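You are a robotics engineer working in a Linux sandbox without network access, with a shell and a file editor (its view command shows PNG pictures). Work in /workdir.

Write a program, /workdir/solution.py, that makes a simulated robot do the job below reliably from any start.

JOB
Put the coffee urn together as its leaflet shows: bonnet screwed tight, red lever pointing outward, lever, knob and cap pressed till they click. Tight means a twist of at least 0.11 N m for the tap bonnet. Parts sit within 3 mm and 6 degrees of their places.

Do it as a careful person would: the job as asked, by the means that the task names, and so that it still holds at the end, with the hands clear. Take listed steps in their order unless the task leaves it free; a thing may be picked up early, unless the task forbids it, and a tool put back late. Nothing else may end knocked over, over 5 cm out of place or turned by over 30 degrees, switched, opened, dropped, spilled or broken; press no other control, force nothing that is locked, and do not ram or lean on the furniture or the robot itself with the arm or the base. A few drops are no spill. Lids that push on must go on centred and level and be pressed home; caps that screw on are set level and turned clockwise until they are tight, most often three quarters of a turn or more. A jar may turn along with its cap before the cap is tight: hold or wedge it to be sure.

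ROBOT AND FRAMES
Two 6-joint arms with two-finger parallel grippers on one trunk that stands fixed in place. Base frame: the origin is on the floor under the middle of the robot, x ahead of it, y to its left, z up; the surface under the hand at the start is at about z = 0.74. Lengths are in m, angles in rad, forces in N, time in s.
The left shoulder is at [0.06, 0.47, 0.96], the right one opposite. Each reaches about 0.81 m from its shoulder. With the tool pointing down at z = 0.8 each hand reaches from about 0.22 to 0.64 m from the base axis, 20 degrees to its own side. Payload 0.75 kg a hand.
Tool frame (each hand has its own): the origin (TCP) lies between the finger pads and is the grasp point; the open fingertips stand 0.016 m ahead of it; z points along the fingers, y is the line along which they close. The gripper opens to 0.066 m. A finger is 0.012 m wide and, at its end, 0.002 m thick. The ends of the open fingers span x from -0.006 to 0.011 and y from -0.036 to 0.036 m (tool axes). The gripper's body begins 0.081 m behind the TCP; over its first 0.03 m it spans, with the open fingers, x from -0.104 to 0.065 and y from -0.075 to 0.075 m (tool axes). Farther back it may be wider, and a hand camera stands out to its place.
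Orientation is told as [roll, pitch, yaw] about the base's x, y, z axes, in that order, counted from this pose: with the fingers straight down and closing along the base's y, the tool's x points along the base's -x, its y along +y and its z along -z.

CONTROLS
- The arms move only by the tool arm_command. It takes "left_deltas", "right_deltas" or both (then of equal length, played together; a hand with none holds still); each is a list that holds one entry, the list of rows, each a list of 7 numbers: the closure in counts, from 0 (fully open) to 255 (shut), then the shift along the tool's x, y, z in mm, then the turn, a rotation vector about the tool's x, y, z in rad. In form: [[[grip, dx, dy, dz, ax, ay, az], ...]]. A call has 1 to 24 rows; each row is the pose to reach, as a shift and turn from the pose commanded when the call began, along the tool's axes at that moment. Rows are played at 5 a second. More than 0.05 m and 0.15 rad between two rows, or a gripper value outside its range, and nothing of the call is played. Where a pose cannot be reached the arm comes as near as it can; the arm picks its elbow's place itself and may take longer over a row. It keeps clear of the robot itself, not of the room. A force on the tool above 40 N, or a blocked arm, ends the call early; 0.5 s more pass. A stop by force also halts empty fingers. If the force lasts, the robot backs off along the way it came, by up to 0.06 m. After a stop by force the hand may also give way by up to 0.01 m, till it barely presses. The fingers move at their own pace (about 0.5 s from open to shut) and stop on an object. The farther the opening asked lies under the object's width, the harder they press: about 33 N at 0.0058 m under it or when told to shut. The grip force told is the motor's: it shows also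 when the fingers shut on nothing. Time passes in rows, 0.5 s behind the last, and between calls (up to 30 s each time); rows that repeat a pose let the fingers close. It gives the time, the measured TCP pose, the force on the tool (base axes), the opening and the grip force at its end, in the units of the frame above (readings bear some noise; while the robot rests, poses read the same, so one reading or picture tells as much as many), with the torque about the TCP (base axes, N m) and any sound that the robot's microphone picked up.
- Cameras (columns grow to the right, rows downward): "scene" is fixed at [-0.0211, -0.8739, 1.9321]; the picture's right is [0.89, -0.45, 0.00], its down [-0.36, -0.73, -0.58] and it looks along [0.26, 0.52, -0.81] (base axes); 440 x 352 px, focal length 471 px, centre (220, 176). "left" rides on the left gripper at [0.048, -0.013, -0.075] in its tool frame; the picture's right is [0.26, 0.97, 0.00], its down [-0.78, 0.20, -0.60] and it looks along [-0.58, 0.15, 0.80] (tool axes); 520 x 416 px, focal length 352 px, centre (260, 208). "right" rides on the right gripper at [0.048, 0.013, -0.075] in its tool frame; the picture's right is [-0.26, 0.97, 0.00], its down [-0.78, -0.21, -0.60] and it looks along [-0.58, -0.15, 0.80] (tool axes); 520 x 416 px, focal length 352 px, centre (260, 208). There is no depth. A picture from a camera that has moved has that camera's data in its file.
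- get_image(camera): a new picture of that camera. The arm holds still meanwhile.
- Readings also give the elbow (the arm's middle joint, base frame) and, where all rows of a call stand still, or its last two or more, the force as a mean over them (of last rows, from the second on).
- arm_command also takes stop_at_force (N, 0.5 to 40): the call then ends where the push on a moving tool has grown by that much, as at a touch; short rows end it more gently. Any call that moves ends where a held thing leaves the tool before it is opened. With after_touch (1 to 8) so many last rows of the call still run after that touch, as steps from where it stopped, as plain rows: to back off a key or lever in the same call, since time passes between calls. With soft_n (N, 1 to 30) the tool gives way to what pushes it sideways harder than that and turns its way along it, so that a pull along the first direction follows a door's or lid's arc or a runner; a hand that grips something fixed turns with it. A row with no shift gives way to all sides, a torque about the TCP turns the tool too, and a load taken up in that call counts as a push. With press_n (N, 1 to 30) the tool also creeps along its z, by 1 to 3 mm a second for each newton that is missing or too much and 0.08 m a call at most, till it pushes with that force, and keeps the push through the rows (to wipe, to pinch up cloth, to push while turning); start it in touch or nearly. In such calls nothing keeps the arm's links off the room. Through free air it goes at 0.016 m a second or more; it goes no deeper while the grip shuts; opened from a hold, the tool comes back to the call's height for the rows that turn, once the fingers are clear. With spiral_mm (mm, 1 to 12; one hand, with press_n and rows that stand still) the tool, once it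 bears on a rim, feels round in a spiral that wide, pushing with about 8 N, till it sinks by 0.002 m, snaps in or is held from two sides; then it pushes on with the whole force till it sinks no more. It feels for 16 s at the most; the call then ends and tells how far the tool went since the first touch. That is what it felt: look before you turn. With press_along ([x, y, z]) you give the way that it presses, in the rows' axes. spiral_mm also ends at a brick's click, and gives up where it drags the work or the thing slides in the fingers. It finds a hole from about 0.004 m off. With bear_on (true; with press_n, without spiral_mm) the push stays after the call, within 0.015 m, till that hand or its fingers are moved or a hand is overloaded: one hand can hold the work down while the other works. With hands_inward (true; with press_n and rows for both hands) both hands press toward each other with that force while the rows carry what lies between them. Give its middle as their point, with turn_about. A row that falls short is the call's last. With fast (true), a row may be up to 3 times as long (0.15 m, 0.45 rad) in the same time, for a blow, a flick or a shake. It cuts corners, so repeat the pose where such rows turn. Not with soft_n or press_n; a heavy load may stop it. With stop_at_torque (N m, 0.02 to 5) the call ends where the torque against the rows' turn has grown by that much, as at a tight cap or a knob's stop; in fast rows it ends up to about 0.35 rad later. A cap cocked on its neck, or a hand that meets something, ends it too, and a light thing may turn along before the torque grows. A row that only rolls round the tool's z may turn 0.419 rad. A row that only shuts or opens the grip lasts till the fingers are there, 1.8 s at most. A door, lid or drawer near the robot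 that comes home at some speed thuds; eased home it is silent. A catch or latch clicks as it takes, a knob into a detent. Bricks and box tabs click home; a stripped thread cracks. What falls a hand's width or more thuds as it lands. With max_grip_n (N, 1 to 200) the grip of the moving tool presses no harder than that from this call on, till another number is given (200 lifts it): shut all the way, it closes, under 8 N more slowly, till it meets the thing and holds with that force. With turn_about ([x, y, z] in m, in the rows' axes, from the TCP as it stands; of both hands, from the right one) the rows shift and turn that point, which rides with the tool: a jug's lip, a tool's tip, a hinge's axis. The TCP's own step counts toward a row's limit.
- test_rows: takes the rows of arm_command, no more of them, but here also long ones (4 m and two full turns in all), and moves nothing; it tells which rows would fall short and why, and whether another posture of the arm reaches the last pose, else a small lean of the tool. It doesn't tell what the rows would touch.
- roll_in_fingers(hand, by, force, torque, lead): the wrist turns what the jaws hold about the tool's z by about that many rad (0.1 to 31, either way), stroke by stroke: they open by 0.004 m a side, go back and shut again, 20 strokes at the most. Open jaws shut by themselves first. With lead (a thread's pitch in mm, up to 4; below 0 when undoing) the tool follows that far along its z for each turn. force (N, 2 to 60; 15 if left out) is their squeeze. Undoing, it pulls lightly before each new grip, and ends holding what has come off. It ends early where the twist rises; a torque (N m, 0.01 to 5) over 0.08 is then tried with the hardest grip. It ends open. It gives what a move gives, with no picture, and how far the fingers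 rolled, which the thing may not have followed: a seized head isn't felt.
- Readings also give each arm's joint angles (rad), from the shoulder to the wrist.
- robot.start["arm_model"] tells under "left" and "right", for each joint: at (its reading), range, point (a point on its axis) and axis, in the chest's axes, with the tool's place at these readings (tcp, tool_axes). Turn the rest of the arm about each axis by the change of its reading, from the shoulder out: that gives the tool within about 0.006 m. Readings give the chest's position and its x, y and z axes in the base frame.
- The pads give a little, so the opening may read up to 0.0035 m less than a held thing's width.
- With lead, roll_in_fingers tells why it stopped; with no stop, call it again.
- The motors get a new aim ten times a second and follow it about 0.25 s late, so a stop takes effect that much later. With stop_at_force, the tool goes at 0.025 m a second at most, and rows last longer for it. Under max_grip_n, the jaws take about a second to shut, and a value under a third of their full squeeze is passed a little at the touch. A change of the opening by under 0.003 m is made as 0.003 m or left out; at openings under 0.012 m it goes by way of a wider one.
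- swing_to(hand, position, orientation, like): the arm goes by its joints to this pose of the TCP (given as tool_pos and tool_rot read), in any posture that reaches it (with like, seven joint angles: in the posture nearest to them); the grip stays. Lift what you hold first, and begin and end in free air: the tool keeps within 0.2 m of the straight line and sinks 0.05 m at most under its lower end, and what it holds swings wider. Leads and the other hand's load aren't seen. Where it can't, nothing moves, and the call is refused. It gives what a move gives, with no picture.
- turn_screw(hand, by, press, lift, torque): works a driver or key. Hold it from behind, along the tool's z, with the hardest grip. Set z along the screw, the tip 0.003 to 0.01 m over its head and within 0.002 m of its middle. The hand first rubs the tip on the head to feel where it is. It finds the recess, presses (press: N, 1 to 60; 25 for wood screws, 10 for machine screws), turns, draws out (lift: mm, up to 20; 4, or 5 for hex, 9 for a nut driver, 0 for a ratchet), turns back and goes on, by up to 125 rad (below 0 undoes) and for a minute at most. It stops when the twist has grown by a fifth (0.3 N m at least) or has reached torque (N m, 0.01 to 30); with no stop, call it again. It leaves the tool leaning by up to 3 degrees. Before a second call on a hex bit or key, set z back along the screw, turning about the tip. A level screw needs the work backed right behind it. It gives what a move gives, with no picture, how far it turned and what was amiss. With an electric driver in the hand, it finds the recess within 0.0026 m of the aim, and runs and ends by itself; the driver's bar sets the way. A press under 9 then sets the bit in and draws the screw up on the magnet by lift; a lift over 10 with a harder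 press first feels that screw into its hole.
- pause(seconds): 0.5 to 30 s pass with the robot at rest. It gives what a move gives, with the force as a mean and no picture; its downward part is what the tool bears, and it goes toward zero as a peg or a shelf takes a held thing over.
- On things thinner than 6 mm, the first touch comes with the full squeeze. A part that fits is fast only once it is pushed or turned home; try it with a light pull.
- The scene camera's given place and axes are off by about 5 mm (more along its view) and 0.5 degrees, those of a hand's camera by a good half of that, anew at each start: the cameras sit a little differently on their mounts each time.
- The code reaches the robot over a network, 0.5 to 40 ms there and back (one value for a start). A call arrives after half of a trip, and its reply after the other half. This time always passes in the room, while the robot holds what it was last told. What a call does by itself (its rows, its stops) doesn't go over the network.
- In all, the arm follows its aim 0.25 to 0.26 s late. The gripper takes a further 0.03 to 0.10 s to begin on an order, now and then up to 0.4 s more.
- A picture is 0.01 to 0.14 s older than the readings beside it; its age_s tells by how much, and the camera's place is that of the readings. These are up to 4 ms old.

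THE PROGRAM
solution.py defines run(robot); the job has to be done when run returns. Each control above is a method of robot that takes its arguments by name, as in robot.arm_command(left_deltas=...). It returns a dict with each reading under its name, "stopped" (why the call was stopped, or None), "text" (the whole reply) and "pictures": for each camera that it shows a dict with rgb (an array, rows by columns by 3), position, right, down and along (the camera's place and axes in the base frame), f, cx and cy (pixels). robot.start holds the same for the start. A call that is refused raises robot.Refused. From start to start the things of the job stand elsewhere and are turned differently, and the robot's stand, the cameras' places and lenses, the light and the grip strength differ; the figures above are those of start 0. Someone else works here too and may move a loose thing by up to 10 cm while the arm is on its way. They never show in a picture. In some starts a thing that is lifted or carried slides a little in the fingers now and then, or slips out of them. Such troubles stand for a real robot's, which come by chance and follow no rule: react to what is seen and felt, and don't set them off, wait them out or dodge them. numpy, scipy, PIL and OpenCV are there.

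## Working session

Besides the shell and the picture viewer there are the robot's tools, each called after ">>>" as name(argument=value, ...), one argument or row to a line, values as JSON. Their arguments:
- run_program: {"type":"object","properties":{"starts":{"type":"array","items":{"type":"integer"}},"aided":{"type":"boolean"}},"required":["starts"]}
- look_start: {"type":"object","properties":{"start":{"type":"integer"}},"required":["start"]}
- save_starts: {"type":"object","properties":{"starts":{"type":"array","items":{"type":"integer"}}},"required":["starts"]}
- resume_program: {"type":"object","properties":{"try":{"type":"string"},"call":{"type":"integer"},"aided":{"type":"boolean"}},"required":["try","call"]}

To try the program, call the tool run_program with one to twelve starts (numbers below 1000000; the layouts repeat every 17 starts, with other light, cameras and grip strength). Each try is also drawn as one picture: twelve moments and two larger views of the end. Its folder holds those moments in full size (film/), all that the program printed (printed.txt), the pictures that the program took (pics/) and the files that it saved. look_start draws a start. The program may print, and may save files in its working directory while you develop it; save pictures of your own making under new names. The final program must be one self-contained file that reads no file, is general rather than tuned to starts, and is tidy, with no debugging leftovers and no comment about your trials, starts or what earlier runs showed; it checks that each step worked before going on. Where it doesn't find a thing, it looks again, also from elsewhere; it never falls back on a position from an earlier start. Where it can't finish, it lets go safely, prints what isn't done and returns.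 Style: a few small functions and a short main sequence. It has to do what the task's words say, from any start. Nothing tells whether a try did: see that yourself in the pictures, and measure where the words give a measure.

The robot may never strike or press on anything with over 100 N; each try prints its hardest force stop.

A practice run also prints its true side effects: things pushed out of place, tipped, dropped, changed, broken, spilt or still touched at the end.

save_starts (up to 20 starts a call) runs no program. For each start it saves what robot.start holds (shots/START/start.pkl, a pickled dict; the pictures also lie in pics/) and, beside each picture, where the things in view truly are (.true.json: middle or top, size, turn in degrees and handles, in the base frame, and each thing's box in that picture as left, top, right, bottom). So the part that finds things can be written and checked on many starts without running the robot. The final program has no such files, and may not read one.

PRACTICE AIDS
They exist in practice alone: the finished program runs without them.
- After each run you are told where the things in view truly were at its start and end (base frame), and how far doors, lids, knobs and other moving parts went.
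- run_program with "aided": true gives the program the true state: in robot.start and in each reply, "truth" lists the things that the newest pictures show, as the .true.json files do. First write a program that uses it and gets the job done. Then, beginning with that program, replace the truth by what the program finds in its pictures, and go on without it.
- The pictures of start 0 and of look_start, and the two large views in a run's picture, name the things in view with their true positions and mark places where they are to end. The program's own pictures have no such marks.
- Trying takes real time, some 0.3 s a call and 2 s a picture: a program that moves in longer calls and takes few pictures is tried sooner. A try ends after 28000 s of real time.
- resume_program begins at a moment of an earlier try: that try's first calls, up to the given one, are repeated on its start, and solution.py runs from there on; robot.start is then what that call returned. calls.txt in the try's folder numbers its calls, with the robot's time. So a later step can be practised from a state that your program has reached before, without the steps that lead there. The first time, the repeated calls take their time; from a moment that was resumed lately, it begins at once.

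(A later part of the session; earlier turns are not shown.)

```bash
cd /workdir; cat src/e_plan.py src/f_find.py
```

```text
# ---------------------------------------------------------------- planning

@dataclass
class Fit:
    """How a part is held and where it goes. Lengths in mm, heights above the table, forces in N."""
    site: tuple       # place of its axis on the urn
    guides: tuple     # the pieces whose outline shows that place
    arrive: float     # height of its underside as it comes in
    entry: float      # ... as it begins to engage
    seat: float       # ... when it is home
    hold: float       # height of the fingertips on the part
    width: float      # its width there
    squeeze: float
    drop: float = 0   # how far it may slide home by itself
    press: float = 5  # the hardest push while it is held
    keyed: bool = False

    def at(self, height):
        return Pose(np.r_[self.site, height] * MM)


FITS = {
    "plunger": Fit(TAP, ("tap",), 105, 71, 46, 44, 6.8, 25),
    "spring": Fit(TAP, ("plunger", "tap"), 140, 111, 75.5, 6.5, 12.4, 8, drop=6),
    "bonnet": Fit(TAP, ("plunger", "tap"), 137, 111, 64, 18, 36.6, 20, drop=6),
    "lever": Fit(TAP, ("plunger", "bonnet"), 140, 111, 99, 7, 18, 40, press=26, keyed=True),
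    "seal": Fit(GAUGE, ("gauge",), 90, 58.3, 46, 19, 20, 6, press=25),
    "tube": Fit(GAUGE, ("seal", "gauge"), 100, 72.5, 46, 78, 12, 25, press=7),
    "cap": Fit(GAUGE, ("tube", "seal"), 195, 168, 156, 6.5, 20, 35, press=12),
    "pump": Fit(POT, ("pot",), 192, 46, 38, 129, 12, 30),
    "basket": Fit(POT, ("pump",), 208, 184, 108, 33, 19.6, 40, drop=10),
    "spreader": Fit(POT, ("pump", "basket"), 208, 184, 156, 10, 23.4, 30, drop=3),
    "lid": Fit(POT, ("pot",), 205, 175, 166.5, 30, 40, 40),
    "knob": Fit(POT, ("lid",), 230, 205.5, 197, 16.5, 36, 40, press=22),
}
CLICKING = ("lever", "cap", "knob")
REVERSIBLE = ("spring", "seal", "tube")
HANDLE = np.array([70.5, -59.1, 155.5]) * MM
TILTS = np.radians([-90, -75, *range(-60, 61, 10), 75, 90])
HEADINGS = np.radians(np.arange(0, 360, 15))
FINGERTIP = np.array([0.0025, 0, 0.016])
SCREW_STROKE = 0.45
TIPPED_LEVER = Pose(UP * 0.0024, rot_y(0.26))


def box_surface(low, high):
    points = np.array(list(itertools.product(*(np.linspace(a, b, 2 + (b - a) // 15) for a, b in zip(low, high)))))
    return points[((points == low) | (points == high)).any(1)] * MM


HOUSING = np.vstack([box_surface((-25, -77, -100), (25, 77, -77)), box_surface((40, -30, -95), (68, 30, -72)),
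                     box_surface((-108, -30, -140), (-25, 30, -88))])
FINGER = np.vstack([np.linspace(tip, root, 9) for tip, root in [
    ((-2, 0, 16), (-25, 3, -55)), ((7.5, 0, 16), (28, 3, -55)), ((-2, 2, 16), (-25, 25, -55)),
    ((7.5, 2, 16), (28, 25, -55)), ((2.5, 2, 16), (2, 25, -55))]] + [box_surface((-30, 3, -72), (36, 28, -55)) / MM]) * MM


class Obstacles:
    """The table, the robot's platform, the leaflet's side of the table and some bodies."""

    def __init__(self, bodies):
        self.solids = [(solid, frame) for body in bodies for _, solid, frame in body.solids(SHAPES, FITTINGS)]
        self.centres = np.reshape([frame.p for _, frame in self.solids], (-1, 3))
        self.reach = np.array([solid.radius + solid.top * np.sin(frame.lean) for solid, frame in self.solids]) + 0.06
        self.tops = np.array([frame.p[2] + solid.top + solid.radius * np.sin(frame.lean) for solid, frame in self.solids]) + 0.06

    def distance(self, points):
        x, y, z = points.T
        platform = np.maximum(x - 0.172, z - 0.818)
        columns = np.maximum(np.hypot(x - 0.06, np.abs(y) - 0.47) - 0.08, z - 0.99)
        leaflet = np.max([0.66 + 0.6 * (z - TABLE) - x, np.abs(y) - 0.38, z - 1.01], 0)
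        gaps = np.min([z - TABLE, platform, columns, leaflet], 0)
        near = (np.hypot(x - self.centres[:, :1], y - self.centres[:, 1:2]) < self.reach[:, None]) & (z < self.tops[:, None])
        for k in np.flatnonzero(near.any(1)):
            solid, frame = self.solids[k]
            gaps[near[k]] = np.minimum(gaps[near[k]], solid.distance(frame.into(points[near[k]])))
        return gaps

    def gaps(self, arm, q, width, load=np.zeros((0, 3))):
        """Distances of points on the hand, its load and the forearm, with how far each lies behind the fingertips."""
        tool, elbow = arm.pose_at(q), links(arm.side, q)[2][2]
        finger = FINGER + [0, width / 2, 0]
        hand = np.r_[finger, finger * [1, -1, 1], HOUSING, load]
        wrist = tool.p - 0.2 * tool.axis
        limbs = np.r_[np.linspace(tool.p - 0.12 * tool.axis, wrist, 4), np.linspace(wrist, elbow, 9)]
        gaps = self.distance(np.r_[tool.out(hand), limbs])
        gaps[len(hand):] -= 0.04
        return gaps, np.r_[0.016 - hand[:, 2], [0.1] * len(limbs)]

    def room(self, arm, q, width):
        """The hand's clearance as a multiple of what it needs."""
        gaps, behind = self.gaps(arm, q, width)
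        return (gaps / np.clip(0.0012 + 0.06 * behind, 0, 0.006)).min()


def grasp_on(fit, heading, tilt):
    """The tool's pose in the frame of the part that it holds. Leaning fingers reach a little past its axis."""
    past = 0.004 * np.sin(tilt) * abs(np.sin(tilt)) * rot_z(heading)[:, 0]
    return hand_pose(UP * fit.hold * MM + past, heading, tilt) @ Pose(-FINGERTIP)


def stand_off(hand, share=1.0):
    return hand + share * (0.02 * UP - 0.045 * hand.axis)


def opening(fit):
    return (fit.width + 16) * MM


def strain(arm, poses, width, obstacles):
    """A cost for working at these poses: endless where the arm cannot reach them or would touch something."""
    first, angles = arm.joints(poses[0]), []
    for pose in poses:
        angles.append(arm.joints(pose, first))
        if joint_room(angles[-1]) < 0 or angles[-1][4] * first[4] < 0 or np.abs(angles[-1] - first).max() > 1.1:
            return np.inf
    room = np.inf
    for q in angles:
        room = min(room, obstacles.room(arm, q, width))
        if room < 1:
            return np.inf
    return 1.5 * np.exp(-min(map(joint_room, angles)) / 0.12) + 4 / room**3 + 0.25 * first[3]**2 + 0.04 * first[5]**2


def lifting(hand):
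    return [stand_off(hand, 0.5), stand_off(hand), hand + 0.04 * UP]


def strain_tables(arms, fit, pose, bodies, passes=lifting):
    """For each arm, the strain of each tilt and heading for a part at this pose; passes(hand) lists where else the hand has to go."""
    tables, obstacles = {arm: np.full((len(TILTS), len(HEADINGS)), np.inf) for arm in arms}, Obstacles(bodies)
    for (i, tilt), (j, heading), arm in itertools.product(enumerate(TILTS), enumerate(HEADINGS), arms):
        hand = pose @ grasp_on(fit, heading, tilt)
        if hand.axis[2] < -0.4:
            tables[arm][i, j] = strain(arm, [hand, *passes(hand)], opening(fit), obstacles) + 0.8 * (tilt - 0.2)**2
    return tables


@dataclass
class Route:
    """One arm's way of taking a part and of holding it over its goal, where it is turned by `turn`."""
    cost: float
    arm: Arm
    grasp: Pose
    turn: float
    spot: Pose = None


def best_route(fit, takes, puts):
    routes = []
    for arm in takes:
        total = takes[arm][:, :, None] + puts[arm][:, None, :] + np.where(np.eye(len(HEADINGS)), 0, np.inf if fit.keyed else 0)
        i, j, k = np.unravel_index(total.argmin(), total.shape)
        routes.append(Route(total.min(), arm, grasp_on(fit, HEADINGS[j], TILTS[i]), HEADINGS[k] - HEADINGS[j]))
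    return min(routes, key=lambda route: route.cost)


def free_spots(name, urn, bodies):
    """A few places on the bare table that have room for a part."""
    obstacles, reach = Obstacles(bodies), max(0.045, SHAPES[name][0].radius + 0.02)
    grid = np.array([(x, y, TABLE) for x in np.arange(0.26, 0.47, 0.02) for y in np.arange(-0.2, 0.25, 0.02)])
    ring = np.array([rot_z(angle)[:, 0] * radius for angle in HEADINGS for radius in np.linspace(0.01, reach, 5)]) + 0.006 * UP
    spots = []
    for spot in sorted(grid, key=lambda spot: norm(spot - urn.pose.p + [0.22, 0, 0])):
        if all(norm(spot - other) > 0.07 for other in spots) and obstacles.distance(spot + ring).min() > 0.002:
            spots.append(spot)
    return spots[:4]


def standing(name, yaw):
    """How a part rests upright on a flat surface."""
    return Pose(R=rot_z(yaw)) @ (TIPPED_LEVER if name == "lever" else Pose())


def lying(name, yaw):
    solid = SHAPES[name][0]
    return Pose(UP * solid.radius, rot_z(yaw) @ rot_y(np.pi / 2)) @ Pose(-UP * solid.top / 2)


def routes_for(arms, part, urn, bodies):
    """The direct route to the urn and, where that is awkward, routes to spots from which a better one leads there."""
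    name, fit, rest = part.name, FITS[part.name], [body for body in bodies if body is not part]

    def fitting(hand):
        axis = (urn.pose @ fit.at(0)).p
        strokes = [hand.turned(angle, axis) for angle in (-SCREW_STROKE, SCREW_STROKE) if name == "bonnet"]
        return [stand_off(hand), hand + UP * (fit.arrive - fit.seat - fit.drop) * MM, *strokes]

    def tables(pose):
        return strain_tables(arms, fit, pose, [*rest, Body(name, pose)])

    def relay(spot, there, onward):
        route = best_route(high, takes, there)
        return replace(route, cost=route.cost + 1 + onward, spot=spot)

    puts = strain_tables(arms, fit, urn.pose @ fit.at(fit.seat + fit.drop), rest, fitting)
    routes = [best_route(fit, tables(part.pose), puts)]
    routes[0].cost += 4 * (part.fallen and name != "tube")
    if routes[0].cost < 3:
        return routes
    high = replace(fit, hold=max(fit.hold, min(13.5, SHAPES[name][0].top / MM - 5.5)))
    takes = strain_tables(arms, high, part.pose, bodies)
    for spot in free_spots(name, urn, rest):
        goal, onward = puts, 0
        if name != "tube":
            goal = tables(standing(name, urn.pose.yaw) + spot)
            onward = best_route(fit, goal, puts).cost
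            routes.append(relay(standing(name, urn.pose.yaw) + spot, goal, onward))
        for yaw in HEADINGS[::3] if part.fallen and min(route.cost for route in routes) > 8 else ():
            there = tables(lying(name, yaw) + spot)
            routes.append(relay(lying(name, yaw) + spot, there, best_route(fit, there, goal).cost + onward + 2))
    return routes


def plan(arms, part, urn, bodies):
    """The best route for a part. One that lies and is alike at both ends may be taken either way up."""
    poses, options = [part.pose], []
    if part.name in REVERSIBLE and part.fallen:
        poses.append(part.pose @ Pose(UP * SHAPES[part.name][0].top, rot_y(np.pi)))
    for pose in poses:
        part.pose = pose if FITS[part.name].keyed else Pose(pose.p, rot_z(bearing(pose.axis)) @ rot_y(pose.lean))
        options += [(route, part.pose) for route in routes_for(arms, part, urn, bodies)]
    route, part.pose = min(options, key=lambda option: option[0].cost)
    if route.cost == np.inf:
        raise Trouble(f"there is no way to take the {part.name}")
    return route


def raised(arm, q, rise):
    """The joint angles that hold the hand higher up and, where that is out of reach, nearer to the shoulder."""
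    pose = arm.pose_at(q) + rise * UP
    while joint_room(arm.joints(pose, q)) < 0 and norm(pose.p[:2] - shoulder(arm.side)[:2]) > 0.45:
        pose += 0.01 * unit(shoulder(arm.side) - pose.p) * [1, 1, 0]
    return np.clip(arm.joints(pose, q), JOINT_LOW, JOINT_HIGH)


def way_to(arm, end, obstacles):
    """Joint waypoints from where the arm is to the end that keep the hand and its load well clear."""
    load = np.zeros((0, 3))
    if arm.held:
        load = np.vstack([frame.out(solid.outline(UP + 1, 0.015)[:, :3]) for _, solid, frame in arm.held.solids(SHAPES)])
        load = arm.pose.into(load)

    def gap(q):
        return obstacles.gaps(arm, q, arm.width, load)[0].min()

    ends, ways = (gap(arm.q), gap(end)), []
    for rises in sorted(itertools.product((0, 0.06, 0.13, 0.2), repeat=2), key=sum):
        way = [arm.q, *(raised(arm, q, rise) for q, rise in zip((arm.q, end), rises) if rise), end]
        path = np.vstack([np.linspace(a, b, 2 + int(np.abs((b - a) * [2, 2, 1.5, 1, 1, 0.5]).max() / 0.06)) for a, b in zip(way, way[1:])])
        places = np.array([arm.pose_at(q).p for q in path])
        wanted = np.min([ends[0] + 0.25 * norm(places - places[0]), ends[1] + 0.25 * norm(places - places[-1])], 0)
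        ways.append(((np.minimum(wanted, 0.03) - [gap(q) for q in path]).max(), way[1:]))
        if ways[-1][0] < 0.002:
            break
    shortfall, way = min(ways, key=lambda entry: entry[0])
    if shortfall > 0.02:
        raise Trouble(f"the {arm.name} arm has no clear way")
    return way


# ----------------------------------------------------------------- finding

STEEL, BLACK = (-0.1, 0.06, 0.08), (-1.3, 0.1, 0.06)
RED, RUST, CLEAR = (-1.0, 0.06, 1.1), (-1.3, -0.24, 0.83), (-0.1, 0.1, -0.02)
# Points of each part (mm) with the tints that show there. The parts are looked for in this order.
MARKS = {
    "lid": {(0, 0, 30): (-2.2, 0.22, 0.02), (0, 50, 15): STEEL, (0, -50, 15): STEEL},
    "basket": {(0, 30, 25): STEEL, (0, -30, 25): STEEL},
    "spreader": {(0, 35, 3): STEEL, (0, -35, 3): STEEL},
    "pump": {(0, 0, 5): STEEL},
    "lever": {(0, 0, 14): RED, (32, 0, 14): RED},
    "seal": {(0, 0, 6): RUST, (0, 0, 20): RUST},
    "bonnet": {(0, 0, 14): BLACK},
    "plunger": {(0, 0, 14): STEEL, (0, 0, 52): BLACK},
    "cap": {(0, 0, 9): STEEL},
    "spring": {(0, 0, 8): (-0.7, 0.12, 0.06)},
    "knob": {(0, 0, 15): CLEAR},
    "tube": {(0, 0, 70): (-0.3, 0.14, -0.03)},
}
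GRID = 0.0025


class Search:
    """Looks for parts in a set of views. What has been found hides its pixels from later searches."""

    def __init__(self, views, trays, known=()):
        self.views, self.trays = views, trays
        self.tints = [cv2.blur(view.tints(), (4, 4)) for view in views]
        self.edges = [self.edge_maps(view) for view in views]
        self.open = [view.clear.copy() for view in views]
        self.known = list(trays)
        for body in known:
            self.explain(body)

    @staticmethod
    def edge_maps(view):
        """For eight directions, how clearly an edge runs near each pixel."""
        pixels = np.dstack(np.meshgrid(np.arange(view.rgb.shape[1]), np.arange(view.rgb.shape[0])))
        strengths = [view.edge_strength(pixels, rot_z(k * np.pi / 8)[:2, 0]) for k in range(8)]
        return np.array([cv2.dilate((s / (s + 4)).astype(np.float32), np.ones((3, 3))) for s in strengths])

    def explain(self, body):
        self.known.append(body)
        for view, mask in zip(self.views, self.open):
            for name, solid, frame in body.solids(SHAPES):
                points = frame.out(solid.outline(frame.into(view.camera.p), 0.005)[:, :3])
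                if name != "tube" and view.camera.into(points)[:, 2].min() > 0.02:
                    for part in np.array_split(view.pixels(points[np.argsort(points[:, 2])]), 2 if name == "pump" else 1):
                        cv2.fillConvexPoly(mask, cv2.convexHull(part.round().astype(np.int32)), 0)

    def ground(self, low, high):
        """A grid of places on the table and the trays."""
        x, y = np.mgrid[low[0]:high[0]:GRID, low[1]:high[1]:GRID].reshape(2, -1)
        places = np.c_[x, y, np.full(len(x), TABLE)]
        for tray in self.trays:
            places[outside_tray(tray.pose, places) < -0.005, 2] += 0.004
        return places

    def colour_match(self, marks, attitude, places):
        """For each view and place: whether the marks are in view, and how well their colours agree."""
        points = places[:, None] + attitude.out(np.array(list(marks)) * MM)
        wanted = np.array(list(marks.values()))
        leeway = [0.6, 0.08, 0.035] + np.abs(wanted[:, 2:]) * [0, 0.1, 0.2]
        shown, match = [], []
        for view, tints, mask in zip(self.views, self.tints, self.open):
            pixels = view.pixels(points)
            shown.append(sample(mask, pixels).all((1, 2)))
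            match.append(np.exp(-0.3 * (((sample(tints, pixels) - wanted) / leeway)**2).sum(2)).mean(1))
        return np.array(shown), np.array(match)

    def edge_match(self, body, shifts):
        """For each view and each small shift of the body: how much of its outline is in view, and how well it shows."""
        shown, match = np.zeros((2, len(self.views), len(shifts)))
        for k, (view, maps, mask) in enumerate(zip(self.views, self.edges, self.open)):
            points, tangents = body.edges(view, gap=5)
            pixels, normals = view.normals(points, tangents)
            if view.shows(pixels).any():
                some = slice(None, None, 1 + len(points) // 80)
                u, v = np.clip(view.pixels(points[some] + shifts[:, None]).round().astype(int), 0, np.array(mask.shape[::-1]) - 1).T
                direction = np.round(bearing(normals[some].T) / np.pi * 8).astype(int)[:, None] % 8
                shown[k], match[k] = mask[v, u].mean(0), (mask[v, u] * maps[direction, v, u]).sum(0) / (mask[v, u].sum(0) + 3)
        return shown, match

    def best(self, body, attitudes, places, marks=None):
        """The score and pose of the likeliest place and attitude for the body."""
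        trials = []
        for attitude in attitudes:
            colour = np.ones(len(places))
            if marks:
                colour = pooled(*self.colour_match(marks, attitude, places))
            for tile in tiles(places, colour > 0.35):
                trials.append((colour[tile].max(), attitude, places[tile], colour[tile]))
        scores = [(0.0, None)]
        for _, attitude, spots, colour in sorted(trials, key=lambda trial: -trial[0])[:150]:
            body.pose = attitude + spots.mean(0)
            score = pooled(*self.edge_match(body, spots - spots.mean(0))) * np.sqrt(colour)
            scores.append((score.max(), attitude + spots[score.argmax()]))
        return max(scores, key=lambda entry: entry[0])

    def part(self, name, low, high, fallen):
        body = Body(name, Pose())
        score, body.pose = self.best(body, attitudes(name, fallen), self.ground(low, high), MARKS[name])
        return score, body

    def urn(self, pieces, low, high):
        pot = Body("pot", Pose())
        score, pose = self.best(pot, [Pose()], self.ground(low, high)[::2] * [1, 1, 0] + TABLE * UP)
        urn = Body("urn", pose, pieces)
        turns = [Pose(R=rot_z(yaw)) for yaw in np.radians(np.arange(120, 240, 1.5))]
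        second, urn.pose = self.best(urn.only(("tap", "gauge")), turns, pose.p[None])
        return min(score, second), urn


def pooled(shown, match):
    """The mean over the views that show a place, with a little doubt where these are few."""
    return (shown * match).sum(0) / (shown.sum(0) + 0.4)


def tiles(places, chosen):
    """The indices of the chosen places, in groups that lie close together."""
    index = np.flatnonzero(chosen)
    keys = (places[index, :2] // 0.05) @ [1, 1000]
    return [index[keys == key] for key in np.unique(keys)]


def attitudes(name, fallen):
    """The ways in which a part may rest."""
    if fallen:
        return [lying(name, yaw) for yaw in HEADINGS]
    if name == "lever":
        return [pose for yaw in HEADINGS for pose in (Pose(R=rot_z(yaw)), standing(name, yaw))]
    return [Pose(UP * (0.008 if name == "spreader" else 0))]
```

```bash
cd /workdir; cat src/g_cell.py src/h_moves.py
```

```text
# ------------------------------------------------------------------- scene

PARKED = (0.27, 0.42, 1.08, -0.8, 0.5)
SURVEY = [(0.28, 0.20, 1.03, -0.3, -0.4), (0.50, 0.22, 1.03, 1.4, -0.4), (0.36, 0.25, 1.02, 0.9, 0.2), (0.43, 0.46, 1.01, 0.3, -0.4),
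          (0.52, 0.39, 1.02, -1.1, -0.4), (0.25, 0.52, 1.02, -1.5, -0.4), (0.33, 0.28, 1.02, -0.9, 0.15)]
HALVES = {"right": ((0.18, -0.66), (0.72, 0.06)), "left": ((0.18, -0.06), (0.72, 0.66))}
LEFT_TRAY_PARTS = ("lid", "spreader", "knob")
TUBE_HOLDER = np.array([35, -85, 4]) * MM


def station(arm, x, y, z, heading=0.0, tilt=0.0):
    """A pose given for the left arm, mirrored for the right one."""
    return hand_pose((x, arm.side * y, z), arm.side * heading, tilt)


class Cell:
    """The two arms and what is known about the things on the table."""

    def __init__(self, robot):
        self.arms = [Arm(robot, "right"), Arm(robot, "left")]
        self.bodies = {}
        self.pieces = {piece: Pose() for piece in ("pot", "handles", "tap", "gauge")}
        self.surveys = 0
        self.job = None  # the part that has come to the urn but has not passed its check yet

    @property
    def urn(self):
        return self.bodies["urn"]

    @property
    def things(self):
        return list(self.bodies.values())

    def other(self, arm):
        return self.arms[arm is self.arms[0]]

    def obstacles(self, arm):
        return Obstacles([body for body in self.things if body is not arm.held])

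    def travel(self, arm, goal, posture):
        """Takes the hand to its goal, in a posture like the one in which it is going to work."""
        other, end = self.other(arm), arm.joints(goal, posture)
        if not (arm.steadying or other.steadying):
            self.park(other)
            if norm((goal.p - self.urn.pose.p)[:2]) < 0.22 < norm((arm.pose.p - self.urn.pose.p)[:2]):
                self.go(arm, raised(arm, end, np.clip(1.02 - goal.p[2], 0.02, 0.1)))
                self.watch(other)
        self.go(arm, end)

    def go(self, arm, end):
        for q in way_to(arm, end, self.obstacles(arm)):
            arm.swing(q)

    def park(self, arm):
        goal = station(arm, *PARKED)
        if norm(arm.pose.p - goal.p) > 0.03:
            self.go(arm, arm.joints(goal))

    def watch(self, arm):
        """Makes sure, with the parked hand's camera, that the urn still stands in its place."""
        arm.open()
        urn = self.urn.only(self.pieces)
        guesses = [(urn.pose, spread(sideways, 4 * MM, 0.01, 0.05), handicap) for sideways, handicap in ((6 * MM, 0), (40 * MM, 0.1))]
        refit_among(urn, [arm.look()], [], guesses)
        if norm(urn.pose.p - self.urn.pose.p) > 0.028:
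            raise Trouble("the urn has been moved")

    def reachable(self, arm, pose, posture):
        q = arm.joints(pose, posture)
        return joint_room(q) > 0 and np.abs(q - posture).max() < 1.2 and self.obstacles(arm).room(arm, q, arm.width) > 1.5


def survey(arm, offset):
    """Looks over the arm's half of the table and calibrates the arm on the way. Returns the views and the tray."""
    views = []
    arm.open()
    for x, y, z, heading, tilt in SURVEY:
        arm.swing(arm.joints(station(arm, x, y, z, heading + offset, tilt)))
        views.append(arm.look())
    arm.swing(arm.joints(station(arm, *PARKED)))
    calibrate_mount(arm, views)
    calibrate_colour(arm, views)
    for view in views:
        view.place()
        view.mask_fingers()
    return views, Body(f"{arm.name} tray", calibrate_arm(arm, views))


def find_part(name, searches, holder):
    """Looks where the part belongs first. Another place or a lying part has to match clearly better."""
    near, far = ("left", "right") if name in LEFT_TRAY_PARTS else ("right", "left")
    places = [(near, *HALVES[near], False, 0), (near, *HALVES[near], True, 0.08), (far, *HALVES[far], False, 0.08), (far, *HALVES[far], True, 0.1)]
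    if name == "tube":
        places.insert(0, (near, holder - 0.003, holder + 0.003, False, -0.2))
    best = 0.12, None
    for side, low, high, fallen, handicap in places:
        if best[0] < 0.4:
            score, body = searches[side].part(name, low, high, fallen)
            best = max(best, (score - handicap, body), key=lambda entry: entry[0])
    return best[1]


def find_things(cell, views, trays):
    """Finds the urn and the parts that are not yet on it."""
    everywhere = views["right"] + views["left"]
    score, urn = Search(everywhere, trays).urn(cell.pieces, (0.33, -0.25), (0.68, 0.25))
    if score < 0.2:
        raise Trouble("the urn is not in view")
    cell.bodies = {body.name: body for body in (*trays, urn)}
    searches = {side: Search(views[side], trays, [urn]) for side in views}
    for name in MARKS:
        part = None if name in cell.pieces else find_part(name, searches, trays[0].pose.out(TUBE_HOLDER))
        if part:
            cell.bodies[name] = part
            for search in searches.values():
                search.explain(part)
    for part in cell.things[3:]:
        close = sorted(everywhere, key=lambda view: norm(view.camera.p - part.pose.p) + (not view.shows(view.pixels(part.pose.p))))
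        locate(part, close[:3], cell.things, 2 * MM)


def locate(part, views, others, leeway):
    """Refits a loose part. Unless it looks clearly askew, it is taken to rest as it was thought to."""
    turn = 0.1 if part.name == "lever" or part.fallen else 0.01
    steady = spread(leeway, 0.5 * leeway, 0.1 if part.name == "lever" else 0.01, turn)
    refit_among(part, views, others, [(part.pose, steady, 0), (part.pose, spread(leeway, 0.7 * leeway, 0.1, turn), 0.05)])


def take_stock(cell):
    """Surveys the whole table, each time from somewhat other angles."""
    offset, views, trays = 0.25 * np.sin(2 * cell.surveys), {}, []
    cell.surveys += 1
    for arm in cell.arms:
        views[arm.name], tray = survey(arm, offset)
        trays.append(tray)
    find_things(cell, views, trays)


# ------------------------------------------------------------------- moves

def aside(cell, arm, hand, posture):
    """Hand poses to both sides of this one, as far as the arm can take them."""
    poses = []
    for sign in (1, -1):
        tries = [hand + sign * sideways * hand.R[:, 1] for sideways in (0.03, 0.02, 0.01)]
        poses.append(next((pose for pose in tries if cell.reachable(arm, pose, posture)), hand))
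    return poses


def seen(body, views, others, least=0.28):
    return match(body, views, others) > least * (0.8 if body.name == "knob" else 1)


def expect(body, views, others, least=0.28):
    if not seen(body, views, others, least):
        raise Trouble(f"the {body.name} is not where it was")


def grip(arm, part):
    fit = FITS[part.name]
    arm.close(fit.squeeze)
    if not 0.6 * fit.width < arm.width / MM < fit.width + 3:
        arm.open(opening(fit))
        raise Trouble(f"the fingers missed the {part.name}")
    arm.held, arm.in_hand, arm.clicked = part, arm.pose.inv() @ part.pose, False
    arm.in_hand.p[1] = 0


def release(arm, fit):
    arm.held = None
    arm.open(opening(fit))
    arm.glide(stand_off(arm.pose))


def pick(cell, part, route):
    """Looks at the part from two places on the way down, grips it and lifts it."""
    arm, views = route.arm, []

    def look(leeway, least):
        views.append(arm.look())
        locate(part, views, cell.things, leeway)
        expect(part, views[-1:], cell.things, least)
        return part.pose @ route.grasp

    arm.open(opening(FITS[part.name]))
    above, posture = stand_off(part.pose @ route.grasp), arm.joints(part.pose @ route.grasp)
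    cell.travel(arm, max(aside(cell, arm, above, posture), key=lambda pose: norm(pose.p - above.p)), posture)
    hand = look(3 * MM, 0.28)
    arm.glide(stand_off(hand, 0.9), stand_off(hand, 0.3))
    arm.settle(look(1.5 * MM, 0.19), 0.0012)
    grip(arm, part)
    arm.glide(arm.pose + 0.04 * UP)


def check_hold(arm, view, others=()):
    """Finds how the held part sits between the fingers, where it may have slid or swung."""
    part, tool = arm.held, arm.pose
    across, closing, along = tool.R.T
    swing = np.r_[np.cross(closing, part.pose.p - tool.out(FINGERTIP - [0, 0, 0.004])), closing]
    narrow = spread(0.4 * MM, MM, 0.005, 0.05) + scatter(0.015 * swing, np.r_[MM * closing, 0, 0, 0])
    wide = narrow + scatter(0.08 * swing, np.r_[3 * MM * across, 0, 0, 0], np.r_[3 * MM * along, 0, 0, 0])
    if part.name == "seal":
        part.pinch = closing @ part.pose.R * np.sqrt(max(0, 0.95 - arm.width / (FITS["seal"].width * MM)))
    refit_among(part, [view], others, [(part.pose, narrow, 0), (part.pose, wide, 0.05)])
    arm.in_hand, part.pinch = tool.inv() @ part.pose, np.zeros(3)


def scatter(*twists):
    return sum(np.outer(twist, twist) for twist in twists)


def lower(arm, goal, step=0.003):
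    """Lowers the hand toward its goal until something stops it."""
    heights = [arm.pose.p[2] - goal.p[2]]
    while heights[-1] > 0.001 and (len(heights) < 3 or heights[-3] - heights[-1] > 0.5 * step):
        arm.glide(goal + max(heights[-1] - step, 0) * UP)
        heights.append(arm.pose.p[2] - goal.p[2])


def push(arm, goal, force):
    """Bears down with this force at the fingertips, keeping the hand above its goal."""
    hand = goal + max(arm.pose.p[2] - goal.p[2] - 0.0015, 0) * UP
    q = arm.joints(hand, arm.q)
    aim = arm.order(q, arm.joints(hand + -0.003 * UP, q) - q, np.r_[force, np.cross(hand.R @ FINGERTIP, force)])
    arm.play([(arm.aim + aim) / 2, aim, aim])


def drive(arm, goal, most, brace=np.zeros(3)):
    """Pushes toward the goal, harder while nothing gives, until a click or the force `most`. Hard pushes lean along `brace`."""
    force, correction = 2.0, np.zeros(3)
    for _ in range(40):
        if arm.clicked or arm.reply["stopped"] or arm.pose.p[2] < goal.p[2] + 0.001 or norm((arm.pose.p - goal.p)[:2]) > 0.007:
            break
        before = arm.pose.p[2]
        push(arm, goal + correction, -force * UP + 0.45 * max(force - 8, 0) * brace)
        gained = (before - arm.pose.p[2]) / MM
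        if force >= most and gained < 0.7:
            break
        force = np.clip(force + max(3 - 1.5 * gained, -3), 0, most)
        correction = 0.7 * correction + 0.5 * (goal.p - arm.pose.p) * [1, 1, 0]
    arm.ease()


def set_down(cell, arm, rest):
    """Puts the held part on the table in this pose."""
    cell.travel(arm, (rest + 0.04 * UP) @ arm.in_hand.inv(), arm.joints(rest @ arm.in_hand.inv()))
    check_hold(arm, arm.look())
    arm.settle((rest + 0.006 * UP) @ arm.in_hand.inv())
    lower(arm, (rest + -0.004 * UP) @ arm.in_hand.inv())
    arm.ease()
    arm.held.pose = rest + (arm.held.pose.p - rest.p) * [1, 1, 0]
    release(arm, FITS[arm.held.name])


def set_aside(cell, arm):
    """Stands the held part on the handiest free spot."""
    part, obstacles = arm.held, cell.obstacles(arm)
    spots = free_spots(part.name, cell.urn, [body for body in cell.things if body is not part])
    rests = [standing(part.name, yaw) + spot for spot in spots for yaw in HEADINGS]
    set_down(cell, arm, min(rests, key=lambda rest: strain(arm, [rest @ arm.in_hand.inv()], arm.width + 0.016, obstacles)))


def scout(cell, arm, hand, posture, guides, parts=()):
    """Measures the urn and some of its pieces from a little behind this pose of the hand. Returns these pieces, the rest and the views."""
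    urn = cell.urn
    arm.open()
    hand = next((pose for pose in (stand_off(hand, share) for share in (1, 1.4, 1.9, 2.5)) if cell.reachable(arm, pose, posture)), None)
    if hand is None:
        raise Trouble(f"the {arm.name} arm cannot look at the urn")
    first, second = aside(cell, arm, hand, posture)
    cell.travel(arm, first, posture)
    views = [arm.look()]
    arm.glide(second)
    views.append(arm.look())
    urn.covariance = spread(4.5 * MM, 2.5 * MM, 0.003, 0.015)
    refit(urn, views, parts)
    expect(urn, views, parts)
    site, rest = urn.only(guides), urn.only(set(urn.pieces) - set(guides))
    site.covariance = spread(2.5 * MM, 2 * MM, 0.0005, 0.0005)
    refit(site, views, [rest, *parts])
    return site, rest, views


def fingertips_on(cell, arm, point):
    """The handiest pose for bearing down on a point with the fingertips, if there is one."""
    obstacles = cell.obstacles(arm)

    def cost(hand):
        stretched = np.exp((JOINT_LOW[2] - arm.joints(hand)[2]) / 0.3)
        return strain(arm, [hand + 0.004 * UP, stand_off(hand)], 0.016, obstacles) + 2 * (hand.lean - np.pi)**2 + 5 * stretched

    hands = [hand_pose(point, heading, tilt) @ Pose((-0.007, 0, -0.016)) for heading in HEADINGS for tilt in np.arange(0.15, 1, 0.15)]
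    hand = min(hands, key=cost)
    return hand if cost(hand) < np.inf else None


@contextlib.contextmanager
def steadied(cell, arm):
    """Keeps the urn from tipping: this hand bears on the handle opposite the gauge. Gives the force that the gauge can then take."""
    urn, before = cell.urn, cell.urn.pose
    hand = fingertips_on(cell, arm, before.out(HANDLE))
    if hand is None:
        yield 19
        return
    arm.steadying = True
    try:
        scout(cell, arm, hand, arm.joints(hand), ("pot",))
        hand = urn.pose @ before.inv() @ hand
        arm.open(0.016)
        arm.glide(hand + 0.008 * UP)
        lower(arm, hand + -0.008 * UP)
        for force in (5, 10):
            push(arm, hand + -0.008 * UP, -force * UP)
        yield 30
    finally:
        urn.pose, arm.steadying = before, False
        arm.ease()
        arm.glide(arm.pose + 0.01 * UP, stand_off(arm.pose))
        cell.park(arm)
```

```bash
cd /workdir; cat src/i_steps.py src/j_main.py; cat dev/hooks.py dev/tr.py
```

```text
# ------------------------------------------------------------------- steps

class Job:
    """A part on its way to its place, which is measured by the arm that takes it there."""

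    def __init__(self, cell, part, route):
        self.cell, self.part, self.route = cell, part, route
        self.name, self.arm, self.fit = part.name, route.arm, FITS[part.name]
        self.fastened, self.twists = False, []
        self.site = self.rest = self.posture = None

    def measure(self, part_is_there):
        """Looks at the part's place from both sides. Returns the views."""
        fit, self.site = self.fit, self.cell.urn
        self.posture = self.arm.joints(self.place(fit.seat + fit.drop) @ self.route.grasp)
        top = max(frame.p[2] + solid.top for _, solid, frame in self.site.only(fit.guides).solids(SHAPES))
        height, parts = (top - TABLE) / MM - fit.hold, []
        if part_is_there:
            self.part.pose = self.place(fit.seat)
            height, parts = max(height, fit.seat), [self.part]
        self.site, self.rest, views = scout(self.cell, self.arm, self.place(height) @ self.route.grasp, self.posture, fit.guides, parts)
        return views

    def place(self, height):
        return self.site.pose @ self.fit.at(height) @ Pose(R=rot_z(self.route.turn))

    def hand(self, height):
        return self.place(height) @ self.arm.in_hand.inv()

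    @property
    def height(self):
        return self.site.pose.into(self.part.pose.p)[2] / MM

    @property
    def deepest(self):
        return self.hand(self.fit.seat + self.fit.drop - 4)

    @property
    def brace(self):
        """A push on the tap leans toward the pot, so that the urn stays on its feet."""
        return -self.site.pose.R[:, 0] * (self.fit.site == TAP)

    @property
    def error(self):
        """The part's largest error as a share of what the leaflet allows."""
        error = self.place(self.fit.seat).inv() @ self.part.pose
        return max(norm(error.p) / 0.003, max(error.lean, abs(error.yaw) * self.fit.keyed) / np.radians(6))

    def glance(self, view):
        self.site.covariance = spread(1.2 * MM, 0.8 * MM, 0.0005, 0.0005)
        refit(self.site, [view], [self.rest, self.part])


def bring(job):
    """Carries the part over its place and makes sure that the hand can go on from there."""
    arm, others = job.arm, [job.site, job.rest]
    job.cell.travel(arm, job.hand(job.fit.arrive), job.posture)
    check_hold(arm, arm.look(), others)
    q = arm.joints(job.hand(job.fit.seat + job.fit.drop), arm.q)
    if joint_room(q) < -0.05 or Obstacles(others).room(arm, q, arm.width) < 0.3:
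        raise Trouble(f"the {job.name} has shifted in the fingers")


def engage(job):
    """Lowers the part into its place. Where it catches, the hand looks again, then tries around that place."""
    arm, fit = job.arm, job.fit
    for attempt in range(8):
        arm.settle(job.hand(fit.entry + 6))
        if attempt < 2:
            view = arm.look()
            check_hold(arm, view, [job.site, job.rest])
            if fit.site != POT or job.name == "knob":
                job.glance(view)
            measured = job.site.pose
        else:
            job.site.pose = measured + 0.0022 * rot_z(attempt * np.pi / 3)[:, 0]
        arm.settle(job.hand(fit.entry + 3))
        lower(arm, job.deepest)
        if job.height < fit.entry + (3 if job.name == "seal" else -3):
            return
    raise Trouble(f"the {job.name} does not go in")


def stroke(job, hand, start, end, press):
    """Turns the hand about the part's axis. Returns the twist against it, from the motors' torque and the wrist's lag."""
    arm, q, aims = job.arm, job.arm.q, []
    for angle in np.linspace(start, end, 9)[1:]:
        before, q = q, arm.joints(hand.turned(angle, job.place(0).p), q)
        aims.append(arm.order(q, q - before, np.r_[-press * UP, 0, 0, 0]))
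    arm.play(aims + aims[-1:] * 3)
    arm.check()
    lag = wrap(arm.pose.yaw - hand.yaw - end)
    return (arm.reply[f"{arm.name}_wrist_torque"][2] + JOINT_STIFFNESS[5] * lag) / 2


def follow(job, height):
    """Looks how far the bonnet has come down and where the urn has crept meanwhile. Returns its height."""
    part, urn = job.part, job.cell.urn
    part.pose, part.covariance = job.place(height), spread(2 * MM, MM, 0.003, 0.003)
    views, others = [job.arm.look()], [job.site, job.rest]
    refit(part, views, others)
    expect(part, views, others)
    creep = (part.pose.p - job.place(job.height).p) * [1, 1, 0]
    sideways = creep @ urn.pose.R[:, 1]
    for body in (job.site, job.rest, urn):
        body.pose = body.pose.turned(0.7 * sideways / (TAP[0] * MM), job.place(0).p) + creep
    return job.height


def screw(job):
    """Turns the bonnet clockwise, stroke by stroke, until it is down and twice running its twist is well over what was asked."""
    arm, fit, start, height = job.arm, job.fit, 0.0, job.height
    for _ in range(36):
        hand = job.place(height) @ job.route.grasp
        job.twists.append(stroke(job, hand, start, -SCREW_STROKE, 5))
        arm.ease()
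        job.fastened = len(job.twists) > 4 and height < fit.seat + 2.5 and min(job.twists[-2:]) > np.median(job.twists[:12]) + 0.11
        if job.fastened:
            return
        arm.held, start = None, SCREW_STROKE
        arm.open(opening(fit))
        stroke(job, hand, -SCREW_STROKE, start, 0)
        height = max(fit.seat, (height + follow(job, height)) / 2)
        arm.settle((job.place(height) @ job.route.grasp).turned(start, job.place(0).p), 0.0012)
        grip(arm, job.part)


def push_home(job):
    arm, cell = job.arm, job.cell
    if job.name == "seal":
        with steadied(cell, cell.other(arm)) as most:
            arm.close(30)
            drive(arm, job.deepest, min(most, job.fit.press))
    elif not job.fastened:
        drive(arm, job.deepest, job.fit.press, job.brace)
    job.fastened |= arm.clicked
    if arm.width > 0.003 and (job.fit.site == GAUGE or job.fit.keyed):
        arm.settle(job.hand(job.height), 0.0012)


def secure(job):
    """Brings an engaged part home and lets go of it."""
    try:
        (screw if job.name == "bonnet" else push_home)(job)
    finally:
        release(job.arm, job.fit)


def tamp(job):
    """Presses on the part's top with the fingertips until it clicks."""
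    arm, cell = job.arm, job.cell
    hand = fingertips_on(cell, arm, job.part.pose.out(UP * SHAPES[job.name][0].top))
    if hand is None:
        raise Trouble(f"the {job.name} cannot be pressed")
    cell.travel(arm, stand_off(hand), arm.joints(hand))
    before = job.site.pose.p
    job.glance(arm.look())
    hand, arm.clicked = hand + (job.site.pose.p - before), False
    arm.open(0.004)
    arm.settle(hand + 0.005 * UP)
    with steadied(cell, cell.other(arm)) if job.fit.site == GAUGE else contextlib.nullcontext(30) as most:
        lower(arm, hand + -0.008 * UP)
        drive(arm, hand + -0.008 * UP, most, job.brace)
        job.fastened = arm.clicked
        arm.glide(arm.pose + 0.01 * UP, stand_off(hand))


def find_on_urn(job):
    """Measures the part where it was left, be it home, high or askew. Returns whether it is there at all."""
    part, fit = job.part, job.fit
    job.cell.bodies[job.name] = part
    views = job.measure(part_is_there=True)
    seat, askew = job.place(fit.seat), spread(1.5 * MM, 3 * MM, 0.06, 0.15)
    leans = [np.r_[0, 0, 0, lean * rot_z(heading)[:, 0]] for lean in (0.2, 0.45) for heading in HEADINGS[::4]]
    guesses = [(seat, spread(0.5 * MM, 1.5 * MM, 0.01, 0.08), 0)]
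    guesses += [(job.place(height), askew, 0.05) for height in np.arange(fit.seat + 3, fit.entry + 4, 8)]
    guesses += [(job.place(fit.entry - 4).nudged(lean), askew, 0.1) for lean in leans]
    refit_among(part, views, [job.site, job.rest], guesses)
    return seen(part, views, [job.site, job.rest])


def grip_again(job):
    """Takes hold of a part that does not sit right, and sets it in anew unless it is stuck in its place."""
    arm, part, width = job.arm, job.part, opening(job.fit)
    hand = part.pose @ job.route.grasp
    if strain(arm, [hand], width, job.cell.obstacles(arm)) == np.inf:
        hand = Pose(hand.out(FINGERTIP), (job.place(0) @ job.route.grasp).R) @ Pose(-FINGERTIP)
    stuck = job.fastened or job.name in ("seal", "bonnet") and job.height < job.fit.entry - 1 and part.pose.lean < 0.12
    arm.open(width)
    job.cell.travel(arm, stand_off(hand), job.posture)
    arm.settle(hand, 0.0012)
    grip(arm, part)
    if not stuck:
        engage(job)


def fetch(cell, part):
    """Takes a loose part to its place, by way of a spot on the table where it needs another grip."""
    cell.bodies[part.name] = part
    for _ in range(4):
        route = plan(cell.arms, part, cell.urn, cell.things)
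        if not route.spot:
            break
        pick(cell, part, route)
        set_down(cell, route.arm, route.spot @ Pose(R=rot_z(route.turn)))
    else:
        raise Trouble(f"the {part.name} cannot be brought into a good grip")
    job = Job(cell, part, route)
    job.measure(part_is_there=False)
    pick(cell, part, route)
    bring(job)
    cell.job = job
    engage(job)


def fit_part(cell, name):
    part = cell.bodies.get(name)
    if not (cell.job and find_on_urn(cell.job)):
        if part is None:
            raise Trouble(f"the {name} was not found")
        fetch(cell, part)
        secure(cell.job)
    job = cell.job
    for allowed in (0.85, 1, 1, 1):
        if not find_on_urn(job):
            raise Trouble(f"the {name} is not on the urn")
        loose = name in (*CLICKING, "bonnet") and not job.fastened
        if job.error < allowed and not loose:
            cell.pieces[name], cell.job = job.fit.at(job.fit.seat), None
            del cell.bodies[name]
            return
        if loose and name in CLICKING and job.error < 1.7:
            tamp(job)
        else:
            grip_again(job)
            secure(job)
    raise Trouble(f"the {name} does not sit right")


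# -------------------------------------------------------------------- main

def clear_hands(cell):
    """Puts down what is still held and takes both arms out of the way."""
    for arm in cell.arms:
        arm.ease()
        if arm.held:
            job, cell.job = cell.job, None
            if job:
                arm.glide(job.hand(job.fit.arrive))
            set_aside(cell, arm)
        elif arm.pose.p[2] < TABLE + 0.25:
            arm.glide(stand_off(arm.pose))
    for arm in cell.arms:
        cell.park(arm)


def let_go(arm):
    """The last resort for a part that cannot be put aside: the hand lowers it where it is."""
    with contextlib.suppress(Trouble, arm.robot.Refused):
        lower(arm, arm.pose + (TABLE - arm.held.pose.p[2]) * UP)
    if arm.held:
        release(arm, FITS[arm.held.name])


def run(robot):
    cell, todo, troubles = Cell(robot), list(FITS), 0
    stocked = False
    while todo and troubles < 6:
        try:
            if not stocked:
                clear_hands(cell)
                take_stock(cell)
                stocked = True
            fit_part(cell, todo[0])
            todo.pop(0)
            troubles = 0
        except (Trouble, robot.Refused) as trouble:
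            print(f"{todo[0]}: {trouble}")
            stocked, troubles = False, troubles + 1
    try:
        clear_hands(cell)
    except (Trouble, robot.Refused) as trouble:
        print(trouble)
        for arm in cell.arms:
            if arm.held:
                let_go(arm)
    print(f"Not done: {', '.join(todo)}." if todo else "The urn is assembled.")


# ===== dev hooks
import pickle, time, copy
LOG = dict(views=[], fits=[], moves=[], notes=[])
TRUTH = {}
NAMES={'coffee urn':'urn','tap plunger':'plunger','tap spring':'spring','tap bonnet':'bonnet','tap lever':'lever','gauge seal':'seal','gauge tube':'tube','gauge cap':'cap','pump tube':'pump','grounds basket':'basket','water spreader':'spreader','urn lid':'lid','sight knob':'knob'}
np.set_printoptions(precision=1, suppress=True, linewidth=200, floatmode='fixed')
def true_pose(t):
    n=t['name'];R=rot_z(np.radians(t['yaw']-90));p=np.r_[t['centre'][:2],t['foot_top_z'][0]]
    if n=='coffee urn': p=p+R@[-.027,-.026,0]
    if n=='tap lever': p=p+R@[-.0165,0,0]
    return Pose(p,R)
def plain(b): return dict(name=b.name, pose=(b.pose.p.copy(), b.pose.R.copy()), pieces={k:(v.p.copy(), v.R.copy()) for k,v in b.pieces.items()}, cov=b.covariance.copy())
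def _look(self):
    r = self.robot.get_image(camera=self.name); pic = r['pictures'][self.name]
    v = View(self, pic); v.index = len(LOG['views'])
    for t in r.get('truth') or []:
        if t['name'] in NAMES: TRUTH[NAMES[t['name']]] = dict(t, view=v.index)
    LOG['views'].append(dict(arm=self.name, q=self.q, width=self.width, f=pic['f'], cx=pic['cx'], cy=pic['cy'], t=self.reply['t'], truth=r.get('truth'),
        jpg=cv2.imencode('.png', pic['rgb'])[1]))
    return v
Arm.look = _look
_refit = refit
VERBOSE = True; SURVEYED = [0]
def refit(body, views, others=()):
    before = plain(body); p0 = body.pose; view = views[-1]
    q = _refit(body, views, others)
    import sys
    f = sys._getframe(1); tag = f.f_code.co_name
    if tag == 'refit_among': tag = sys._getframe(2).f_code.co_name + '*'
    LOG['fits'].append(dict(view=view.index, views=[v.index for v in views], tag=tag, before=before, after=plain(body), quality=q, others=[plain(o) for o in others if o is not body]))
    if VERBOSE and view.index >= SURVEYED[0]: print(f"  fit{len(LOG['fits'])-1} v{view.index} {tag} {'+'.join(list(body.pieces)[:2])} q{q:.2f} d", p0.twist_to(body.pose)*[1e3,1e3,1e3,57.3,57.3,57.3])
    return q
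_play = Arm.play
def play(self, aims, **options):
    q0 = self.q; _play(self, aims, **options); r = self.reply; n = self.name
    extra = [l for l in r['text'].split('\n') if not l.startswith(('t:', 'left_', 'right_', 'chest', 'left joints allow', 'right joints allow')) and l.strip()]
    LOG['moves'].append(dict(arm=n, q0=q0, aims=np.array(aims), q=self.q, trim=self.trim.copy(), F=r[n+'_contact_force'], T=r[n+'_wrist_torque'], t=r['t'], w=self.width, g=r[n+'_grasp_force'], extra=extra, held=self.held and self.held.name))
    extra = [l for l in extra if 'picture' not in l.lower() and not l.startswith(('truth', 'stops so far'))]
    if extra or r['stopped']: print('  TEXT', r['t'], r['stopped'], [e[:150] for e in extra[:3]])
Arm.play = play
def dump(cell):
    LOG['cal'] = {a.name: dict(zero=a.zero, shift=a.shift, mount=(a.mount.p, a.mount.R), table_colour=a.table_colour) for a in cell.arms}
    pickle.dump(LOG, open('log.pkl', 'wb'))
def force(arm): return np.array(arm.reply[arm.name+'_contact_force'])
_print, _trace = print, open('trace.txt', 'w')
def print(*a, file=None, **k): _print(*a, file=_trace, flush=True, **k)
import traceback, os
def now(cell=None): return f"t{CELL[0].arms[0].reply['t']:.0f}/{CELL[0].arms[1].reply['t']:.0f} {time.strftime('%X')}"
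CELL = []
def rel(name):
    t, u = TRUTH.get(name), TRUTH.get('urn')
    if not t or not u: return ''
    up = true_pose(u); f = FITS[name]; c = up.into(np.array(t['centre'])) * 1000 - np.r_[f.site, f.seat + SHAPES[name][0].top * 500]
    if name == 'lever': c[0] -= 16
    return f"TRUE v{t['view']} d{c} tilt {t['tilt']} yaw {wrap(np.radians(t['yaw'] - u['yaw'])) * 57.3:.0f} urn {(up.p * 1000).round()[:2]} {u['yaw']} {u['tilt']}"
def wrapped(name, after=None, before=None):
    inner = globals()[name]
    def outer(*a, **k):
        if before: before(*a, **k)
        r = inner(*a, **k)
        if after: after(r, *a, **k)
        return r
    globals()[name] = outer
def lat(job): return (job.part.pose.p - job.place(job.height).p)[:2] * 1000
def tilt_of(g): return round(np.degrees(np.arctan2(-g.R[2,0], -g.R[2,2])))
def _stock(r, cell):
    SURVEYED[0] = 0; out = []
    for n, b in cell.bodies.items():
        if n in TRUTH:
            c = b.pose.out(UP * SHAPES[n][0].top / 2 + [.016 * (n == 'lever'), 0, 0]) if n != 'urn' else b.pose.p
            e = norm((c - (TRUTH[n]['centre'] if n != 'urn' else true_pose(TRUTH[n]).p))[:2]) * 1e3
            if e > 8 or b.fallen != (TRUTH[n]['tilt'] > 50): out.append(f"{n} off {e:.0f} fallen {b.fallen} {TRUTH[n]}")
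    print('STOCK', now(), 'missing', [n for n in FITS if n not in cell.bodies and n not in cell.pieces], out)
wrapped('take_stock', _stock, lambda cell: SURVEYED.__setitem__(0, 1e9))
wrapped('clear_hands', None, lambda cell: CELL or CELL.append(cell))
wrapped('fit_part', lambda r, cell, n: dump(cell), lambda cell, n: print('==', n, now()))
wrapped('plan', lambda r, *a: print(f' route {r.arm.name} c{r.cost:.1f} tilt {tilt_of(r.grasp)}', r.spot and (r.spot.p * 1000).round()))
wrapped('grip', lambda r, arm, part: print(f" grip w{arm.width * 1000:.1f} g{arm.reply[arm.name + '_grasp_force']}"))
wrapped('seen', None, lambda b, v, o, least=0: print(f"  expect {b.name} v{v[-1].index} {match(b, v, o):.2f}"))
wrapped('engage', lambda r, job: print(f' engaged h{job.height:.1f} lat', lat(job)))
wrapped('lower', lambda r, arm, goal: print(f' lowered {arm.name[0]} left', (arm.pose.p - goal.p) * 1000, 'F', force(arm)))
wrapped('push', lambda r, arm, goal, F: print(f'  push {arm.name[0]} {-F[2]:.0f} left', (arm.pose.p - goal.p) * 1000, 'F', force(arm), f'w{arm.width * 1000:.1f}'))
wrapped('screw', lambda r, job: print(f' screwed h{job.height:.1f}', np.round(np.array(job.twists) * 100).astype(int), job.fastened))
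wrapped('follow', lambda r, job, h: print(f'  follow h{r:.1f} at', job.place(0).p[:2] * 1000, rel('bonnet')[:40]))
wrapped('tamp', None, lambda job: print(' TAMP'))
wrapped('grip_again', None, lambda job: print(' AGAIN'))
def _insp(r, job):
    e = job.place(job.fit.seat).inv() @ job.part.pose; d = rot_z(job.route.turn) @ e.p * 1000
    print(f' INSPECT {job.name} {r} {job.error:.2f} d{d} lean {np.degrees(e.lean):.1f} yaw {np.degrees(e.yaw):.0f} fast {job.fastened}', rel(job.name))
wrapped('find_on_urn', _insp)
_look2 = Arm.look; SEEN = {}
def look(self):
    v = _look2(self)
    for n, t in TRUTH.items():
        if t['view'] == v.index:
            c = np.array(t['centre']); held = any(a.held and a.held.name == n for a in CELL[0].arms)
            if n in SEEN and not held and not SEEN[n][1] and norm(c - SEEN[n][0]) > 0.005: print('  MOVED', n, f'v{SEEN[n][2]}->v{v.index}', ((c - SEEN[n][0]) * 1000).round(), 'to', (c * 1000).round(), 'tilt', t['tilt'])
            SEEN[n] = c, held, v.index
    return v
Arm.look = look
def _hold(r, arm, view, others=()):
    t = TRUTH.get(arm.held.name)
    if t and t['view'] == view.index:
        c = arm.held.pose.out(UP * SHAPES[arm.held.name][0].top / 2 + [.016 * (arm.held.name == 'lever'), 0, 0])
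        print('  hold err', (c - t['centre']) * 1000, f"lean {np.degrees(arm.held.pose.lean):.0f}/{t['tilt']} w{arm.width * 1000:.1f}")
wrapped('check_hold', _hold)
_run = run
def run(robot):
    try: _run(robot)
    except Exception: traceback.print_exc(file=_trace); traceback.print_exc()
    print('END', now()); dump(CELL[0])
    _print(' | '.join(l.strip() for l in open('trace.txt') if not l.startswith((' ', '==', 'STOCK')))[-400:])
```

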